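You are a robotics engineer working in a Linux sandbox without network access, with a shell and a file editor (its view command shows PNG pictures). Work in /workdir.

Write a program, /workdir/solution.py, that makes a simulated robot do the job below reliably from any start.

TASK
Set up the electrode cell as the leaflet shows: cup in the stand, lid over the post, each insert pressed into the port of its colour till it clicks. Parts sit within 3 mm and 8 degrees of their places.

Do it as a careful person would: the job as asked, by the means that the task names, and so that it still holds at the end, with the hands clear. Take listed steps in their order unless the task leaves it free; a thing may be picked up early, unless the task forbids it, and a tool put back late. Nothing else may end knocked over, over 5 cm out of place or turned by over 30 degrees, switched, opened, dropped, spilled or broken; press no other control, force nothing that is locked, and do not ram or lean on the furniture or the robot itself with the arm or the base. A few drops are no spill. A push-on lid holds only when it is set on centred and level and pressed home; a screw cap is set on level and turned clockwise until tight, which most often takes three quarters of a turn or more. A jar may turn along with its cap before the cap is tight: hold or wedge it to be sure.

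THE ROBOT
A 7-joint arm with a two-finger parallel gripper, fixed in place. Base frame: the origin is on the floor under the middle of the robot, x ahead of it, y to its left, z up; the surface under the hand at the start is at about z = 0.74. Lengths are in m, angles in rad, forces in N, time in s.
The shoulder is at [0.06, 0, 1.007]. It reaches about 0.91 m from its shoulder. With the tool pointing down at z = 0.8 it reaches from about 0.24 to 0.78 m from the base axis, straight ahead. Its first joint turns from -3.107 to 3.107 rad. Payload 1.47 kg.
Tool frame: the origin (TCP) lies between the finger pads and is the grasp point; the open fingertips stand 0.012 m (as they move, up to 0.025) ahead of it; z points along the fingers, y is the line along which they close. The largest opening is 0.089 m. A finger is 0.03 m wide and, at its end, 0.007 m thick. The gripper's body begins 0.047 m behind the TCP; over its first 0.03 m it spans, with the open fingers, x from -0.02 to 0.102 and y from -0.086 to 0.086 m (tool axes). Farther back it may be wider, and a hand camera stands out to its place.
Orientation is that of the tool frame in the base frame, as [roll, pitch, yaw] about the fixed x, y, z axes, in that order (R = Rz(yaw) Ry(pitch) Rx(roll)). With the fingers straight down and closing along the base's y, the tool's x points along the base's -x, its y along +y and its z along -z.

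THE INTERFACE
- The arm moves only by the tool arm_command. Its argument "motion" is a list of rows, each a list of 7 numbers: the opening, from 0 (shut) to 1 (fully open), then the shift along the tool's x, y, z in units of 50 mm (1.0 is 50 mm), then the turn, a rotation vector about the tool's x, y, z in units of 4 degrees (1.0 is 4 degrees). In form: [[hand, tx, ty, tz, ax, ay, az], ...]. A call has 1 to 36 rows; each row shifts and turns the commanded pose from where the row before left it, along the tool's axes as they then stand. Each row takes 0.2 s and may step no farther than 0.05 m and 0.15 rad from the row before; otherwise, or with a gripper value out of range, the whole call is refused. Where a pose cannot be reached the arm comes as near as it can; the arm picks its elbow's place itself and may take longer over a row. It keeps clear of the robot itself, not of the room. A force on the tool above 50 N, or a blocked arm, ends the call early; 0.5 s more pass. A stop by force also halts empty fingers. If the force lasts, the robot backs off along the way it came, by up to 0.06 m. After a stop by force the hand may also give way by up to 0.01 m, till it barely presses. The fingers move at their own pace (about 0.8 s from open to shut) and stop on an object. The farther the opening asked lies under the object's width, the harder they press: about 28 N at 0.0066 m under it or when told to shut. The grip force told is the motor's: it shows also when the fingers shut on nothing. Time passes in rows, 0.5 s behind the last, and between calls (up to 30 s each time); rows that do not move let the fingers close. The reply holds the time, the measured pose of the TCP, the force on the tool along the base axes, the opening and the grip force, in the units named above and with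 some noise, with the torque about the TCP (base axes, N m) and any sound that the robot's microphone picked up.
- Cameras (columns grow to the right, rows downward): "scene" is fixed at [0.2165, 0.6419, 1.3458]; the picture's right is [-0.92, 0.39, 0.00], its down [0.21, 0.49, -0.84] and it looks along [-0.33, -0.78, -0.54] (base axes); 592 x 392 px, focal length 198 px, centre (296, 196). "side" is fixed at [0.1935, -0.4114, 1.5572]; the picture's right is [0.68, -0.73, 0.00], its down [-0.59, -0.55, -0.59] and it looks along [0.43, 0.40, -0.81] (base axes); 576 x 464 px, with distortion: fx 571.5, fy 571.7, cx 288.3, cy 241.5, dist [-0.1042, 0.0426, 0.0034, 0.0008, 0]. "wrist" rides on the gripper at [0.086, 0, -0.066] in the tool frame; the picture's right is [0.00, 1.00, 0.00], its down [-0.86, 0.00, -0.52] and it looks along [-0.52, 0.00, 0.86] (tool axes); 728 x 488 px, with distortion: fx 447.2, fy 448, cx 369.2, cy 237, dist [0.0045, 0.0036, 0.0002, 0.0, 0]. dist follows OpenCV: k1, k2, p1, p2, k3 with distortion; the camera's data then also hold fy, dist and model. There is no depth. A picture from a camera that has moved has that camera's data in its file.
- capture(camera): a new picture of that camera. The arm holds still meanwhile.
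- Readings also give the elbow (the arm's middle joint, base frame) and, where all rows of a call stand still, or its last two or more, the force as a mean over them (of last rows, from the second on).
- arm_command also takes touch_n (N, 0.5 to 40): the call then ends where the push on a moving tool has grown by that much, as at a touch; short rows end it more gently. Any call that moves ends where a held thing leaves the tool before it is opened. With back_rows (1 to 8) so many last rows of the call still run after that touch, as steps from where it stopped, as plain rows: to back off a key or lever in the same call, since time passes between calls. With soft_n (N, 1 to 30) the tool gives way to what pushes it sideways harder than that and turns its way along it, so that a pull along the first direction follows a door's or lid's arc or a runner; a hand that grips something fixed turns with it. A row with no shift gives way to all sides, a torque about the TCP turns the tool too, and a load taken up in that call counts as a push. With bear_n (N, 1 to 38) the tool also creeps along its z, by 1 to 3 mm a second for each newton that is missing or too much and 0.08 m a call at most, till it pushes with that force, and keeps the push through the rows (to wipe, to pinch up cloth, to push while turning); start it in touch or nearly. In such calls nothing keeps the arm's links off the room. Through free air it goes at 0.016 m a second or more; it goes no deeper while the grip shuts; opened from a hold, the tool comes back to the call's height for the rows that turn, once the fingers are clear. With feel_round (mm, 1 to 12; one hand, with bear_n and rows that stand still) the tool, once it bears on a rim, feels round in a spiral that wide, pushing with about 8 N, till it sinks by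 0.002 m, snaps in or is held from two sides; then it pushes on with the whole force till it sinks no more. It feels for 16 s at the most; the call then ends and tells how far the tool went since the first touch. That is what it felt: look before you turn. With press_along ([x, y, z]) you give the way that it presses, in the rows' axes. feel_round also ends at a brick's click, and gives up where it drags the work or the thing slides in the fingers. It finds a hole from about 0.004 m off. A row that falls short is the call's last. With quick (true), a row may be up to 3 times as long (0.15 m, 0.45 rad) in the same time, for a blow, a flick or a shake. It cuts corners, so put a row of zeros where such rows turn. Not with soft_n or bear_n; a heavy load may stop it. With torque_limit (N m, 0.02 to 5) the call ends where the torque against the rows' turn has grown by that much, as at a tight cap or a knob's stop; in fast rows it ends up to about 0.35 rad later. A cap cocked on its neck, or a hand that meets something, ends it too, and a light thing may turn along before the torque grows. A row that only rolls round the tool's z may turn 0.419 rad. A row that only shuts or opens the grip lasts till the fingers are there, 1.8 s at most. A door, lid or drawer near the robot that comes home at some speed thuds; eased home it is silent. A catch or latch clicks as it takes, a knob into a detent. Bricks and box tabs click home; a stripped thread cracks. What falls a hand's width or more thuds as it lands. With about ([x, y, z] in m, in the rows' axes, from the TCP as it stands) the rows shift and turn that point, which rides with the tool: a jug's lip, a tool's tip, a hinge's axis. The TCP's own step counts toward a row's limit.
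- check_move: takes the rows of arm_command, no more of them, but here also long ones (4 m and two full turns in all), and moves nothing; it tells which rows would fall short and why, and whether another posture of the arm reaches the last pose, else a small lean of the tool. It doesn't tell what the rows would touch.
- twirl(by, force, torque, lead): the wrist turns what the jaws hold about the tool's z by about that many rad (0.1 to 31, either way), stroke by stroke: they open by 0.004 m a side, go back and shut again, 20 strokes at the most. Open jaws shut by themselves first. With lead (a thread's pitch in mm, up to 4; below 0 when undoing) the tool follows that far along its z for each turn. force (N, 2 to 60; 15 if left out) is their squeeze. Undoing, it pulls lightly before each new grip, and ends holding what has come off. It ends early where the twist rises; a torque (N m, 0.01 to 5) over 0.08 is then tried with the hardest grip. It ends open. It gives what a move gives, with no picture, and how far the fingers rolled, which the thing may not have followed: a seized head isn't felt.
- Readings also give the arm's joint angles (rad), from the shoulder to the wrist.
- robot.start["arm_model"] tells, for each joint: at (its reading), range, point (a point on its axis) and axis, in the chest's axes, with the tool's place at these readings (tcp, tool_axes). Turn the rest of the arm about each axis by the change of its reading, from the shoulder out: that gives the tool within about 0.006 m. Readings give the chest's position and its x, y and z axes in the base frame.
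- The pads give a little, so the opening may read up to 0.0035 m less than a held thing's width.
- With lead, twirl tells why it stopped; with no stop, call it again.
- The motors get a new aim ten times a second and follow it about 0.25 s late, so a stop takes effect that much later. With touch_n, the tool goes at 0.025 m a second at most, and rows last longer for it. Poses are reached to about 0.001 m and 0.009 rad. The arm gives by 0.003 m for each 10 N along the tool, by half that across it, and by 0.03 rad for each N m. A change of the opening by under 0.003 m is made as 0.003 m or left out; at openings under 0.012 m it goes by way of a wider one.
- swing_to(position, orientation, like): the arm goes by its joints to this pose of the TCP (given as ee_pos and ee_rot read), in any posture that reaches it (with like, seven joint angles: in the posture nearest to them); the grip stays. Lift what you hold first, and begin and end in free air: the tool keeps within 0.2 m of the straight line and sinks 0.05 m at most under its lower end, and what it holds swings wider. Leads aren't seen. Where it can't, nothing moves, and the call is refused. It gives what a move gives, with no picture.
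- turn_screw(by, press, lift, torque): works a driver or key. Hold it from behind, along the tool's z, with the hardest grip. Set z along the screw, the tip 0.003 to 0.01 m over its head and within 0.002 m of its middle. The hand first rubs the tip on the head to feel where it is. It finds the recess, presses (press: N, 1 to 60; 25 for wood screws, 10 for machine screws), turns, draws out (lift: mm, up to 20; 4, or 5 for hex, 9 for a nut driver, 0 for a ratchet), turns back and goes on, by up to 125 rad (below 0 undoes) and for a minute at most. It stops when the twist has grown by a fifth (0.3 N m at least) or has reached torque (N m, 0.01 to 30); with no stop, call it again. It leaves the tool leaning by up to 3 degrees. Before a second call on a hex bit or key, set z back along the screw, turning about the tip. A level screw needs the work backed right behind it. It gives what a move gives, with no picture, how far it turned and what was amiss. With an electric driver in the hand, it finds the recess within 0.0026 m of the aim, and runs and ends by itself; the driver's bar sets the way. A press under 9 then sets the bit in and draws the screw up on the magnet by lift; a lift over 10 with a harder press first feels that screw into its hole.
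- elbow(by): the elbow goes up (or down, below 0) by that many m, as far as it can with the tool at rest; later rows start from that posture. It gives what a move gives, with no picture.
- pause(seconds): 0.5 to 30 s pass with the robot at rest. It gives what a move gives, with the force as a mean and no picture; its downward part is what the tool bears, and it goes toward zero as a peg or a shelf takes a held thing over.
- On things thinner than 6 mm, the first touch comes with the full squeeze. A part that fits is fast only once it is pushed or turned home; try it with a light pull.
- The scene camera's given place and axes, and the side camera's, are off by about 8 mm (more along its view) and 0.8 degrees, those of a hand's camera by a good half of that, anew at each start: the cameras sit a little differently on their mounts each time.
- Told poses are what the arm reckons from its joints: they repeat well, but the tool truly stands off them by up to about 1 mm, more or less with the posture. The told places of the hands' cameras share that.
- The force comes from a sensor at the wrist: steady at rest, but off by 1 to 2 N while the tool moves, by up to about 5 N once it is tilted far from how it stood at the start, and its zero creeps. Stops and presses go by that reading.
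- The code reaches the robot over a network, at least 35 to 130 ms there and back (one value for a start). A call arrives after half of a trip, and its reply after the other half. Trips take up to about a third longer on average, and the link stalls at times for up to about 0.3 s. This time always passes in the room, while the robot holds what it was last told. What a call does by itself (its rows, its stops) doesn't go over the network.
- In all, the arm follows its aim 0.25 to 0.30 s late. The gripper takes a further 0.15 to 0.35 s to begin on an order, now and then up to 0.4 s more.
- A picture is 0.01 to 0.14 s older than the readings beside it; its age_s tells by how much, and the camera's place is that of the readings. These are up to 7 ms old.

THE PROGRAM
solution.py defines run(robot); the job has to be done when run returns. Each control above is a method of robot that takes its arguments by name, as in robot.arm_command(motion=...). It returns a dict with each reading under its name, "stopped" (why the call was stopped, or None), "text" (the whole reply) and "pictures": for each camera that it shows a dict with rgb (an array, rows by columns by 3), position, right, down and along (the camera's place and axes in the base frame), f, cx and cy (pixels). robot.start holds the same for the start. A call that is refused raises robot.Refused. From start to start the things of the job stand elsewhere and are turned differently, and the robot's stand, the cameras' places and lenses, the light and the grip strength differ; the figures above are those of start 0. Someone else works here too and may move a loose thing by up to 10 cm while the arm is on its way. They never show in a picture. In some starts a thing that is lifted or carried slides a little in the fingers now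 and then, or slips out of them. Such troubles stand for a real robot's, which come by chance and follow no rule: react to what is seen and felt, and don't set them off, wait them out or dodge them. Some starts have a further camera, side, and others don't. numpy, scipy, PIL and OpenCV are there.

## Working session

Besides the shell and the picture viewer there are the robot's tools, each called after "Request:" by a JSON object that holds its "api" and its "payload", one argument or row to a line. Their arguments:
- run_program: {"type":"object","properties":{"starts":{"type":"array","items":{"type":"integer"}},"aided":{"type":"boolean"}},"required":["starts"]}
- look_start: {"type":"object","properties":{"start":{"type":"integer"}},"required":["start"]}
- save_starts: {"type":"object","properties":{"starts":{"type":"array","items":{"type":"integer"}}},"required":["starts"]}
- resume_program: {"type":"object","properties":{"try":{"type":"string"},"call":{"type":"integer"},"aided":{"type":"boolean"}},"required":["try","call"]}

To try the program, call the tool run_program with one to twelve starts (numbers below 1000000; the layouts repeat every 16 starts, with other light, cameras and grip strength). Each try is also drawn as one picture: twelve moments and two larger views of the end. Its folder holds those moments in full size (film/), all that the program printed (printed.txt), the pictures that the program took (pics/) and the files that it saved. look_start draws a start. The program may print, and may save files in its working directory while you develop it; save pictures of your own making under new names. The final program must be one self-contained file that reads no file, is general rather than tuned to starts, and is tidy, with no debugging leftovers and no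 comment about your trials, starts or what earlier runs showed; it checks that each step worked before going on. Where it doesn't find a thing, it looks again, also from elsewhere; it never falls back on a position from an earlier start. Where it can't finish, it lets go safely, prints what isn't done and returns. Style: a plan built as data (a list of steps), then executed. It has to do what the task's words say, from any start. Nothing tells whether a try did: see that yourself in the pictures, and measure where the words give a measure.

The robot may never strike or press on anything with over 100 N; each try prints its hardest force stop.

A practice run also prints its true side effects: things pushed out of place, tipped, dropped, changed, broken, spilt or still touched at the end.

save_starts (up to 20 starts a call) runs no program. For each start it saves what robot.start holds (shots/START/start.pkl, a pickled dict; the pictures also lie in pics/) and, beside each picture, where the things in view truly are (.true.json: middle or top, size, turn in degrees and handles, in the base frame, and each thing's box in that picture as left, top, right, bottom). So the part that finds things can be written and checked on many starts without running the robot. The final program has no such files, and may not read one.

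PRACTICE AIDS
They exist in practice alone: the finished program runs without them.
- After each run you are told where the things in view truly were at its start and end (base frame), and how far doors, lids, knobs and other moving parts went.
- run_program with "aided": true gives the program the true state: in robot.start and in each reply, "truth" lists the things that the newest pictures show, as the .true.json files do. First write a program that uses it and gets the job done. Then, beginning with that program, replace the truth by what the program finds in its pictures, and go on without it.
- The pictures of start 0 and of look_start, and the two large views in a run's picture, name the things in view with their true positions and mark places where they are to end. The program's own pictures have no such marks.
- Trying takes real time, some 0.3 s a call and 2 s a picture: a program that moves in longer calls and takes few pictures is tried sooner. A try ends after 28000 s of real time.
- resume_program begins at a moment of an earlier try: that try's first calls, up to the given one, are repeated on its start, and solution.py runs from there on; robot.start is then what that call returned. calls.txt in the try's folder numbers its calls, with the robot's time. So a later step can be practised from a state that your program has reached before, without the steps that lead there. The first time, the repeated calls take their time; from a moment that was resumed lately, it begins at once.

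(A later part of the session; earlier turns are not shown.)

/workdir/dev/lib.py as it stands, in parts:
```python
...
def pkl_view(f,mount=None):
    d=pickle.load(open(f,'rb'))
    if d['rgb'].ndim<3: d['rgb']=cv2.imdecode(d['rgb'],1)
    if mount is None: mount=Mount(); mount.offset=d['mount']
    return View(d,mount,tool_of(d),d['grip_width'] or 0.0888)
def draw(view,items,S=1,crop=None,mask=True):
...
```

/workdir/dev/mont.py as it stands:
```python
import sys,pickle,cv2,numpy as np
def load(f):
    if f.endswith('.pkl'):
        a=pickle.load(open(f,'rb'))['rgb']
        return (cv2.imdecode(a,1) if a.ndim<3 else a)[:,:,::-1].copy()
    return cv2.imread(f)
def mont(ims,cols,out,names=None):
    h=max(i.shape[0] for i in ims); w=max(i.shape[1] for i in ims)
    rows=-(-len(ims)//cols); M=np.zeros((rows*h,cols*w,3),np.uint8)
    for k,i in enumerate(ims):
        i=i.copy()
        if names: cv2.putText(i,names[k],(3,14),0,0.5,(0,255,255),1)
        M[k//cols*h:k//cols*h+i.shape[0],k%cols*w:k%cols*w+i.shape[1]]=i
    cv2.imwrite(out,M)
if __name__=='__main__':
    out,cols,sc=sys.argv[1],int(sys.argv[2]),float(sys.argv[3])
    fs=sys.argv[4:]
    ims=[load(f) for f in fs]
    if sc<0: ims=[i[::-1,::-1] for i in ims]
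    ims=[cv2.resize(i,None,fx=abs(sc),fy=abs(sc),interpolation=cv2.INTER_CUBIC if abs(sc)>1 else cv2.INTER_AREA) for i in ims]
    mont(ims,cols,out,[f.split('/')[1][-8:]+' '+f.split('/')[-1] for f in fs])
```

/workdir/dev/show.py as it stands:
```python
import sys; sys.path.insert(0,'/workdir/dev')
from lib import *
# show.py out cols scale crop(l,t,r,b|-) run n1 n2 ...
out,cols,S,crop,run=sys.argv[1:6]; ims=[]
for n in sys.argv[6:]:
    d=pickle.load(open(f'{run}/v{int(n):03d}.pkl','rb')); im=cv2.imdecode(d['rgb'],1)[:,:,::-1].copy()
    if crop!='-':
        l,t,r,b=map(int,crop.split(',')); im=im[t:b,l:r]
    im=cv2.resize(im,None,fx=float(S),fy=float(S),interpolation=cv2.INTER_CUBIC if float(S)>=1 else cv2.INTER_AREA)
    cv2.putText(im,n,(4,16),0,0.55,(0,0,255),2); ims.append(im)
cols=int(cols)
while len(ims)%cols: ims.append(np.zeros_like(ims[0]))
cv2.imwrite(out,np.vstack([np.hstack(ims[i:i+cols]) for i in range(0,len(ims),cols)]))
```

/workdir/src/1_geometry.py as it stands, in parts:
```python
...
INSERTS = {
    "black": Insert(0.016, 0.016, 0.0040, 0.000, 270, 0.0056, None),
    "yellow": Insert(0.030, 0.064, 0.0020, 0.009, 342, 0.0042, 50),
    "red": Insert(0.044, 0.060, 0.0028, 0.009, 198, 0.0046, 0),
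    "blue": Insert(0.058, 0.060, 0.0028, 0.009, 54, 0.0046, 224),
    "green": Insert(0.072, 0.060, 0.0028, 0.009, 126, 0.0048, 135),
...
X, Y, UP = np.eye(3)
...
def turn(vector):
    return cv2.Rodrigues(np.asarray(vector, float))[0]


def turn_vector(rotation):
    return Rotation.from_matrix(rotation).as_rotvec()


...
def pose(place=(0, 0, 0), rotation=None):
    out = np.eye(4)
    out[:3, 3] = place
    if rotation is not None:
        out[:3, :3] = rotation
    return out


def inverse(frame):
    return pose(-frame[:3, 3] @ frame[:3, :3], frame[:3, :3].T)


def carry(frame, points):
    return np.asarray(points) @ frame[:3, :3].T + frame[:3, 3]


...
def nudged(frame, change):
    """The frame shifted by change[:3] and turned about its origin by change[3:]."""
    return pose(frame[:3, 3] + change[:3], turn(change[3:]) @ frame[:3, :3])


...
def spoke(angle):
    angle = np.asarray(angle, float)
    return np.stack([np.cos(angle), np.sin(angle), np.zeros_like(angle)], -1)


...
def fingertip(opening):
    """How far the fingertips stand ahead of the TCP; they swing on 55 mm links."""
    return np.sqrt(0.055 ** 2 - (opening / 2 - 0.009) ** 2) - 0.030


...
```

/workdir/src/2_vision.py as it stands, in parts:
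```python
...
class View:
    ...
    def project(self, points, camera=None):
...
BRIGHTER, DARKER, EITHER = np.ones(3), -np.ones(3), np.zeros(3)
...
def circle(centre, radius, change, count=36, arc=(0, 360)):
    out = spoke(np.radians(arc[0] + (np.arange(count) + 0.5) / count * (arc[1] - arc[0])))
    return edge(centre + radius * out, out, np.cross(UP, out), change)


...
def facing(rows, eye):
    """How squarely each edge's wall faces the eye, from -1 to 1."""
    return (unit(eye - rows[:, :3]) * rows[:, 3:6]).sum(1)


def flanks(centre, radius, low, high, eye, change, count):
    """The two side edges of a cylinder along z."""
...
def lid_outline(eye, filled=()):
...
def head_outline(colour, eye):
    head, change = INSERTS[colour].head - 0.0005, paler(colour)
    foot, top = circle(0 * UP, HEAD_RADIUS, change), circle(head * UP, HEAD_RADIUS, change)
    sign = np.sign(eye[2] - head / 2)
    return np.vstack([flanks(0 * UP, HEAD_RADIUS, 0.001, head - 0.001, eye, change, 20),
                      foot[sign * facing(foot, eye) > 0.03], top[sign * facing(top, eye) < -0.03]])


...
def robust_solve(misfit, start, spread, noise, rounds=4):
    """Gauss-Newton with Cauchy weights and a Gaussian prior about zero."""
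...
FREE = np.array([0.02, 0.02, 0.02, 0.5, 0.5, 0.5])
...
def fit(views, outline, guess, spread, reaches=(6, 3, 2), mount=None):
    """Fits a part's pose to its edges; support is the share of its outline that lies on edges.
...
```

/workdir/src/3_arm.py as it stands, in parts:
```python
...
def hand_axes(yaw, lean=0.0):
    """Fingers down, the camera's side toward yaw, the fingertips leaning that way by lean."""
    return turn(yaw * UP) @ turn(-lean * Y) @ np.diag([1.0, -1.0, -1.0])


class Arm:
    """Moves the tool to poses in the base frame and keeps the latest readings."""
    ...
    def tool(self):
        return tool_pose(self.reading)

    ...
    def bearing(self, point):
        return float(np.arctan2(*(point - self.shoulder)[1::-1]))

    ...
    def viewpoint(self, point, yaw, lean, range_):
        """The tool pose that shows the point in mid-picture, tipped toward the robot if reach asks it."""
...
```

View /tmp/a.png

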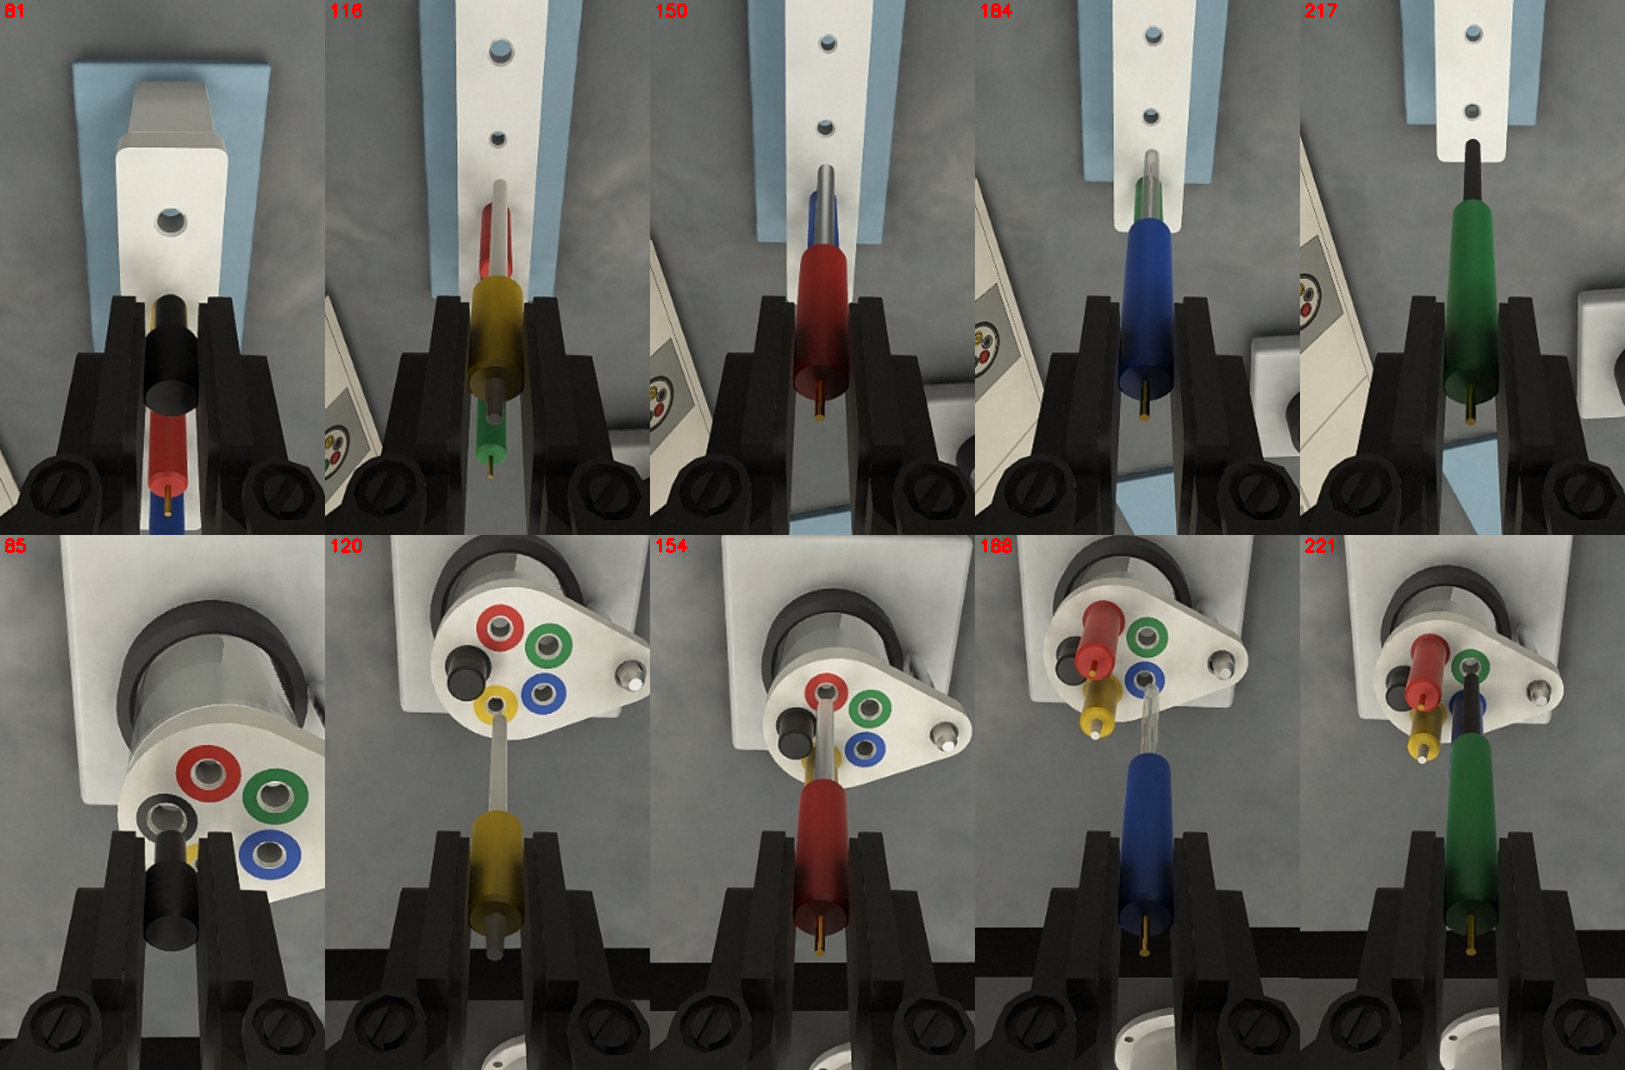

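```bash
cd /workdir; cat > dev/t_calsim.py <<'E'
import sys; sys.path.insert(0,'/workdir/dev')
from lib import *
import copy
d=pickle.load(open('shots/0/start.pkl','rb'))
class R: start=d
arm=Arm(R); v0=arm.first_view
rng=np.random.default_rng(0)
pts=lid_outline(UP)[::6,:3]
def mk(tool):
    v=copy.copy(v0); v.told=tool@arm.camera_seat; return v
def trial(S,p):
    lid=pose(p,turn(rng.uniform(0,6)*UP)); views=[];pix=[]
    for yaw,lean,rg,dx,dy in S:
        y=arm.bearing(p)+yaw
        t=arm.viewpoint(p+dx*spoke(y)+dy*spoke(y+np.pi/2),y,lean,rg)
        true=nudged(t,rng.normal(0,1,6)*np.array([.0003]*3+[.001]*3))
        views.append(mk(t)); pix.append(mk(true).project(carry(lid,pts))+rng.normal(0,.15,(len(pts),2)))
    def mis(x): return np.concatenate([(v.project(carry(nudged(lid,x[:6]),pts),v.told@nudged(np.eye(4),x[6:]))-q).ravel() for v,q in zip(views,pix)])
    x=robust_solve(mis,np.zeros(12),np.concatenate([FREE,[.008]*3+[.015]*3]),1.0,5)
    err=nudged(np.eye(4),x[6:]); E=arm.camera_seat@err@inverse(arm.camera_seat)
    return np.r_[np.degrees(turn_vector(E[:3,:3])),(carry(E,[0,0,0.02])-[0,0,.02])*1e3,(carry(E,[0,0,.12])-[0,0,.12])*1e3],[q.mean(0).round() for q in pix]
sets={'old':[(0,.45,.34,0,0),(1.3,0,.24,0,0),(2.5,-.15,.26,0,0),(0,.1,.22,0,0),(-1.3,.3,.24,0,0),(-2.5,0,.24,0,0)],
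'off':[(0,.45,.34,0,0),(1.2,0,.24,0,.1),(2.3,0,.24,0,-.1),(0,.1,.18,0,0),(-1.2,.3,.24,0,-.1),(-2.3,0,.24,0,.1)],
'pairs':[(0,.45,.3,0,0),(0,0,.18,0,0),(1.2,0,.25,0,.11),(1.2,0,.25,0,-.11),(2.3,0,.2,0,0),(-1.2,.3,.25,0,-.11),(-1.2,.3,.25,0,.11),(-2.3,0,.2,0,0)],
'pairs2':[(0,.3,.3,0,.14),(0,.3,.3,0,-.14),(1.2,0,.18,0,0),(2.3,0,.28,-.04,0),(0,0,.18,0,0),(-1.2,0,.18,0,0),(-2.3,0,.28,-.04,0)],
'pairs3':[(0,.3,.3,0,.14),(0,.3,.3,0,-.14),(1.0,0,.19,0,0),(2.2,0,.26,0,.11),(2.2,0,.26,0,-.11),(-1.0,0,.19,0,0),(-2.2,0,.26,0,-.11),(-2.2,0,.26,0,.11)],
}
np.set_printoptions(precision=2,suppress=True,linewidth=200)
for k,S in sets.items():
    r=[trial(S,np.array([.6,.2,.767])) for _ in range(40)]
    print(k,np.sqrt((np.array([a for a,_ in r])**2).mean(0))); print('   ',np.array(r[0][1]).astype(int).tolist())
E
OMP_NUM_THREADS=1 python3 dev/t_calsim.py; nproc; free -g | head -2
```

```text
old [0.13 0.3  0.35 0.59 0.44 1.2  0.16 0.27 1.2 ]
    [[373, 199], [372, 203], [366, 202], [374, 198], [369, 195], [364, 198]]
off [0.19 0.28 0.13 0.58 0.6  1.83 0.25 0.29 1.83]
    [[371, 204], [551, 203], [175, 197], [369, 205], [188, 201], [559, 194]]
pairs [0.13 0.34 0.12 0.59 0.36 1.71 0.25 0.18 1.71]
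    [[368, 205], [369, 204], [561, 201], [164, 205], [363, 195], [176, 203], [572, 203], [375, 195]]
pairs2 [0.12 0.22 0.1  0.48 0.3  1.9  0.22 0.17 1.9 ]
    [[580, 204], [163, 204], [365, 204], [363, 137], [373, 203], [376, 199], [370, 134]]
pairs3 [0.11 0.28 0.08 0.54 0.37 2.04 0.17 0.21 2.04]
    [[582, 200], [164, 200], [372, 202], [555, 203], [178, 203], [372, 192], [174, 196], [554, 197]]
2
               total        used        free      shared  buff/cache   available
Mem:               3           0           3           0           0           3
```

```bash
cd /workdir; python3 - <<'E'
s=open('dev/t_calsim.py').read()
i=s.index("sets={"); j=s.index("np.set_print")
s=s[:i]+"""sets={
'a':[(0,.6,.3,0,.13),(0,.6,.3,0,-.13),(1.0,0,.19,0,0),(2.2,-.35,.22,0,0),(0,.7,.19,0,0),(-1.0,0,.19,0,0),(-2.2,-.35,.22,0,0)],
'b':[(0,.5,.3,0,.13),(0,.5,.3,0,-.13),(1.3,.6,.19,0,0),(2.2,-.3,.22,0,0),(0,0,.19,0,0),(-1.3,.6,.19,0,0),(-2.2,-.3,.22,0,0)],
'c':[(0,.3,.3,0,.13),(1.2,.5,.21,0,0),(2.2,-.2,.22,0,0),(0,.7,.2,0,0),(0,0,.2,0,0),(-2.2,-.2,.22,0,0),(-1.2,.5,.21,0,0),(0,.3,.3,0,-.13)],
'd':[(0,.3,.3,0,.13),(1.2,.6,.21,0,0),(2.2,-.3,.22,0,0),(2.2,.3,.22,0,0),(0,.7,.2,0,0),(0,-.1,.2,0,0),(-2.2,-.3,.22,0,0),(-2.2,.3,.22,0,0),(-1.2,.6,.21,0,0),(0,.3,.3,0,-.13)],
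}
"""+s[j:]
open('dev/t_calsim.py','w').write(s)
E
OMP_NUM_THREADS=1 python3 dev/t_calsim.py; python3 - <<'E'
import json,glob
for s in range(16):
    T={}
    for f in glob.glob(f'/workdir/shots/{s}/pics/*.true.json'):
        for t in json.load(open(f))['things']: T[t['name']]=t
    if s==0: print(T.keys()); print([t for t in T.values()][:12])
    print(s,{k[:9]:[t.get('middle',t.get('top'))] [0] for k,t in T.items() if any(w in k for w in ('stand','rack','lid','cup','leaf','basket'))})
E
```

```text
a [0.12 0.17 0.11 0.31 0.32 0.82 0.27 0.17 0.82]
    [[567, 200], [178, 199], [373, 202], [367, 202], [375, 199], [371, 193], [364, 198]]
b [0.12 0.16 0.12 0.47 0.28 0.67 0.33 0.16 0.67]
    [[559, 200], [170, 201], [366, 194], [373, 196], [361, 200], [368, 208], [372, 202]]
c [0.12 0.17 0.1  0.47 0.3  0.67 0.28 0.17 0.67]
    [[567, 200], [371, 206], [366, 203], [375, 200], [376, 198], [363, 195], [370, 194], [179, 200]]
d [0.14 0.18 0.12 0.47 0.33 0.55 0.27 0.13 0.55]
    [[564, 196], [374, 200], [371, 202], [375, 205], [369, 195], [369, 194], [364, 201], [364, 203], [364, 197], [176, 195]]
dict_keys(['cell stand', 'glass cell cup', 'cell lid', 'port stopper', 'gas inlet tube', 'counter electrode', 'reference electrode', 'working electrode', 'cell parts board', 'cell leaflet', 'electrode holder'])
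[{'name': 'cell stand', 'centre': [0.562, -0.027, 0.797], 'size': [0.12, 0.12, 0.114], 'yaw': 176.0, 'tilt': 0, 'foot_top_z': [0.74, 0.854], 'box': [105, 234, 156, 282]}, {'name': 'glass cell cup', 'centre': [0.573, 0.269, 0.783], 'size': [0.055, 0.055, 0.07], 'yaw': 103.0, 'tilt': 0, 'foot_top_z': [0.748, 0.818], 'box': [65, 330, 112, 369]}, {'name': 'cell lid', 'centre': [0.598, 0.128, 0.757], 'size': [0.058, 0.083, 0.019], 'yaw': -105.0, 'tilt': 0, 'foot_top_z': [0.748, 0.767], 'box': [86, 293, 122, 315]}, {'name': 'port stopper', 'centre': [0.583, -0.34, 0.816], 'size': [0.013, 0.013, 0.032], 'yaw': -98.0, 'tilt': 0, 'foot_top_z': [0.8, 0.832]}, {'name': 'gas inlet tube', 'centre': [0.588, -0.304, 0.803], 'size': [0.013, 0.013, 0.103], 'yaw': -98.0, 'tilt': 0, 'foot_top_z': [0.752, 0.855], 'box': [131, 201, 142, 219]}, {'name': 'counter electrode', 'centre': [0.593, -0.269, 0.812], 'size': [0.013, 0.013, 0.113], 'yaw': -98.0, 'tilt': 0, 'foot_top_z': [0.756, 0.869], 'box': [126, 204, 138, 224]}, {'name': 'reference electrode', 'centre': [0.598, -0.233, 0.819], 'size': [0.013, 0.013, 0.127], 'yaw': -98.0, 'tilt': 0, 'foot_top_z': [0.756, 0.883], 'box': [120, 205, 135, 229]}, {'name': 'working electrode', 'centre': [0.602, -0.197, 0.827], 'size': [0.013, 0.013, 0.141], 'yaw': -98.0, 'tilt': 0, 'foot_top_z': [0.756, 0.897], 'box': [115, 207, 132, 234]}, {'name': 'cell parts board', 'centre': [0.61, 0.218, 0.744], 'size': [0.19, 0.11, 0.008], 'yaw': -79.0, 'tilt': 0, 'foot_top_z': [0.74, 0.748], 'box': [48, 307, 118, 392]}, {'name': 'cell leaflet', 'centre': [0.808, 0.031, 0.873], 'size': [0.42, 0.193, 0.265], 'yaw': -90.0, 'tilt': 0, 'foot_top_z': [0.74, 1.005], 'box': [0, 204, 98, 382]}, {'name': 'electrode holder', 'centre': [0.593, -0.269, 0.778], 'size': [0.21, 0.08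, 0.076], 'yaw': -98.0, 'tilt': 0, 'foot_top_z': [0.74, 0.816], 'box': [117, 200, 156, 244]}]
0 {'cell stan': None, 'glass cel': None, 'cell lid': None, 'cell leaf': None}
1 {'cell stan': None, 'glass cel': None, 'cell lid': None}
2 {'cell stan': None, 'glass cel': None, 'cell lid': None, 'cell leaf': None}
3 {'cell stan': None, 'glass cel': None, 'cell lid': None}
4 {'cell stan': None, 'glass cel': None, 'cell lid': None}
5 {'cell stan': None, 'glass cel': None, 'cell lid': None}
6 {'cell stan': None, 'glass cel': None, 'cell lid': None}
7 {'cell stan': None, 'glass cel': None, 'cell lid': None}
8 {'cell stan': None, 'glass cel': None, 'cell lid': None}
9 {'cell stan': None, 'glass cel': None, 'cell lid': None}
10 {'cell stan': None, 'glass cel': None, 'cell lid': None}
11 {'cell stan': None, 'glass cel': None, 'cell lid': None, 'cell leaf': None}
12 {'cell stan': None, 'glass cel': None, 'cell lid': None}
13 {'cell stan': None, 'glass cel': None, 'cell lid': None}
14 {'cell stan': None, 'glass cel': None, 'cell lid': None}
15 {'cell stan': None, 'glass cel': None, 'cell lid': None}
```

```bash
cd /workdir; python3 - <<'E'
import json,glob
for s in range(16):
    T={}
    for f in glob.glob(f'/workdir/shots/{s}/pics/*.true.json'):
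        for t in json.load(open(f))['things']: T[t['name']]=t
    g=lambda k:(f"{T[k]['centre'][0]:.2f},{T[k]['centre'][1]:.2f} z{T[k]['foot_top_z'][0]} y{T[k]['yaw']:.0f}" if k in T else '-')
    print(s,' | '.join(g(k) for k in ('cell stand','cell lid','glass cell cup','electrode holder','cell leaflet')), [k for k in T if 'cell' not in k and 'electrode' not in k and k not in ('port stopper','gas inlet tube')])
E
python3 dev/show.py /tmp/a.png 3 0.7 - runs/006_start0 2 4 6 8 12 18; ls runs/006_start0/film
```

```text
0 0.56,-0.03 z0.74 y176 | 0.60,0.13 z0.748 y-105 | 0.57,0.27 z0.748 y103 | 0.59,-0.27 z0.74 y-98 | 0.81,0.03 z0.74 y-90 []
1 0.61,0.10 z0.74 y-114 | 0.52,0.25 z0.748 y-29 | 0.52,0.41 z0.736 y-31 | 0.59,-0.16 z0.74 y-96 | - []
2 0.56,0.14 z0.74 y9 | 0.62,0.29 z0.748 y-86 | 0.58,0.44 z0.748 y18 | 0.55,-0.12 z0.74 y-75 | 0.82,0.21 z0.74 y-97 []
3 0.71,-0.06 z0.74 y36 | 0.60,0.24 z0.732 y72 | 0.71,0.20 z0.748 y-11 | - | - []
4 0.72,0.06 z0.74 y-117 | 0.64,0.20 z0.748 y100 | 0.64,0.31 z0.748 y-131 | 0.63,-0.20 z0.74 y-102 | - []
5 0.68,-0.03 z0.74 y-92 | 0.65,0.12 z0.748 y1 | 0.68,0.29 z0.739 y8 | - | - []
6 0.62,0.10 z0.74 y-156 | 0.61,0.25 z0.748 y-93 | 0.62,0.37 z0.748 y9 | 0.66,-0.16 z0.74 y-98 | - []
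7 0.68,0.17 z0.74 y76 | 0.56,0.40 z0.748 y-17 | 0.65,0.42 z0.748 y60 | - | - []
8 0.56,-0.01 z0.74 y115 | 0.65,0.24 z0.748 y-31 | 0.54,0.25 z0.738 y65 | - | - []
9 0.60,0.02 z0.74 y-91 | 0.65,0.20 z0.735 y-44 | 0.66,0.36 z0.748 y66 | - | - []
10 0.67,0.14 z0.74 y67 | 0.62,0.31 z0.748 y-3 | 0.63,0.46 z0.736 y-134 | 0.62,-0.06 z0.74 y-85 | - []
11 0.64,0.09 z0.74 y-156 | 0.54,0.30 z0.732 y83 | 0.59,0.41 z0.748 y-99 | 0.60,-0.14 z0.74 y-92 | 0.85,0.12 z0.74 y-95 []
12 0.74,0.09 z0.74 y-82 | 0.72,0.23 z0.748 y-125 | 0.72,0.33 z0.748 y86 | 0.69,-0.11 z0.74 y-82 | - []
13 0.53,0.01 z0.74 y-108 | 0.56,0.20 z0.748 y28 | 0.62,0.30 z0.737 y116 | 0.55,-0.26 z0.74 y-73 | - []
14 0.69,0.04 z0.74 y-144 | 0.65,0.19 z0.737 y-171 | 0.78,0.20 z0.739 y-5 | - | - []
15 0.65,0.04 z0.74 y-2 | 0.65,0.23 z0.748 y165 | 0.66,0.33 z0.748 y14 | - | - []
00_0s.png
01_18s.png
02_45s.png
03_66s.png
04_89s.png
05_115s.png
06_137s.png
07_172s.png
08_203s.png
09_240s.png
10_300s.png
11_346s.png
```

View /workdir/runs/006_start0/film.png

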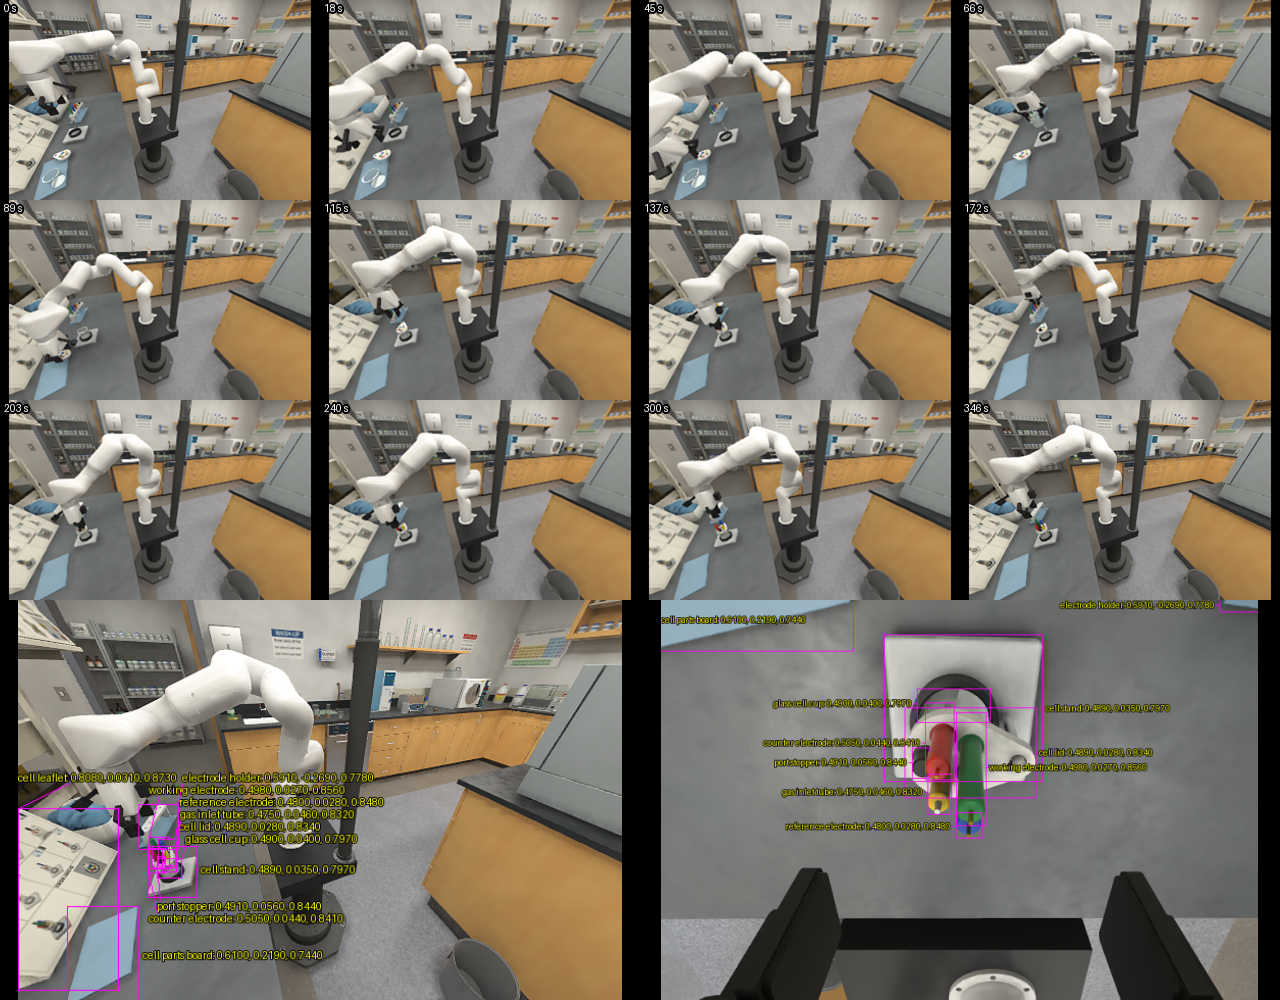

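```bash
cd /workdir; cat > dev/t_hand.py <<'E'
import sys; sys.path.insert(0,'/workdir/dev')
from lib import *
def outline(colour,eye,r=None,L=None):
    p=INSERTS[colour]; r=r or p.stem_radius; L=L or p.stem
    tip=circle(-(L-0.0005)*UP,r,EITHER,16)
    return np.vstack([head_outline(colour,eye),flanks(0*UP,r,-L+0.002,-0.012,eye,EITHER,16),tip[facing(tip,eye)>0.2]])
ims=[]
for ns in ((81,116,150,184,217),(85,120,154,188,221)):
  for c,n in zip(INSERTS,ns):
    v=pkl_view(f'runs/006_start0/v{n:03d}.pkl'); v.clear[3:-3,3:-3]=1
    up=INSERTS[c].head-0.012+fingertip(0.013)
    g=v.tool@inverse(pose(up*UP,hand_axes(0)))
    s=fit([v],lambda e:head_outline(c,e),g,[.002,.001,.004,.01,.05,1e-4],(6,3,2))
    s2=fit([v],lambda e:outline(c,e),g,[.002,.001,.004,.01,.05,1e-4],(6,3,2))
    for q in (s,s2):
        d=inverse(g)@q.frame; print(c,n,np.round(d[:3,3]*1e3,2),np.round(np.degrees(turn_vector(d[:3,:3])),2),'tip',np.round((carry(d,-INSERTS[c].stem*UP)+INSERTS[c].stem*UP)*1e3,2),round(q.support,2),q.count)
    ims.append(draw(v,[(lambda e:outline(c,e),s.frame)],3,(330,150,420,410),False))
cv2.imwrite('/tmp/a.png',np.hstack(ims[:5]+ims[5:6]+ims[8:9]))
E
OMP_NUM_THREADS=1 python3 dev/t_hand.py
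```

```text
black 81 [-6.35  0.13 -3.72] [ 0.07 -1.77  0.  ] tip [-5.86  0.15 -3.71] 0.75 75
black 81 [-5.89  0.24 -3.51] [ 0.82 -4.73  0.  ] tip [-4.57  0.46 -3.45] 0.78 113
yellow 116 [2.22 0.05 2.2 ] [-1.24  2.71  0.  ] tip [-0.81 -1.34  2.29] 0.76 74
yellow 116 [1.21 0.13 0.47] [-1.   0.2  0. ] tip [ 0.99 -0.99  0.48] 0.58 112
red 150 [ 1.09 -0.25 -0.31] [-0.87 -0.12 -0.  ] tip [ 1.22 -1.17 -0.3 ] 0.73 74
red 150 [ 1.18 -0.25 -0.24] [-0.88 -0.16 -0.  ] tip [ 1.35 -1.17 -0.23] 0.71 112
blue 184 [ 0.52 -0.63 -1.17] [-0.93 -0.8  -0.  ] tip [ 1.36 -1.61 -1.15] 0.8 74
blue 184 [ 1.05 -0.63 -0.1 ] [-1.  0.  0.] tip [ 1.05 -1.67 -0.1 ] 0.79 112
green 217 [-1.09  0.04 -1.46] [-0.12 -0.86 -0.  ] tip [-0.19 -0.09 -1.45] 0.86 74
green 217 [-0.42  0.05 -0.01] [-0.12  0.05  0.  ] tip [-0.46 -0.08 -0.01] 0.86 111
black 85 [-5.65 -0.2  -3.49] [ 0.23 -2.91  0.  ] tip [-4.84 -0.14 -3.46] 0.77 75
black 85 [-4.85 -0.33 -4.18] [-0.49 -6.81 -0.  ] tip [-2.96 -0.47 -4.07] 0.49 112
yellow 120 [ 0.07 -0.56 -1.69] [-0.48 -2.68 -0.  ] tip [ 3.06 -1.09 -1.62] 0.76 74
yellow 120 [ 0.66 -0.44 -0.75] [-0.24 -1.33 -0.  ] tip [ 2.14 -0.71 -0.73] 0.69 112
red 154 [ 0.83 -0.62 -1.78] [-0.68 -1.15 -0.  ] tip [ 2.04 -1.33 -1.76] 0.81 74
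red 154 [ 1.24 -0.63 -1.06] [-0.75 -0.49 -0.  ] tip [ 1.75 -1.42 -1.05] 0.77 112
blue 188 [ 1.15 -1.03 -0.94] [-0.81 -0.81 -0.  ] tip [ 2.   -1.87 -0.93] 0.85 74
blue 188 [ 1.51 -0.98 -0.2 ] [-0.77 -0.23 -0.  ] tip [ 1.76 -1.78 -0.19] 0.81 112
green 221 [ 0.06 -0.36 -1.44] [ 0.26  0.11 -0.  ] tip [-0.05 -0.09 -1.44] 0.82 74
green 221 [ 0.29 -0.4  -0.93] [ 0.19  0.44 -0.  ] tip [-0.18 -0.2  -0.93] 0.83 111
```

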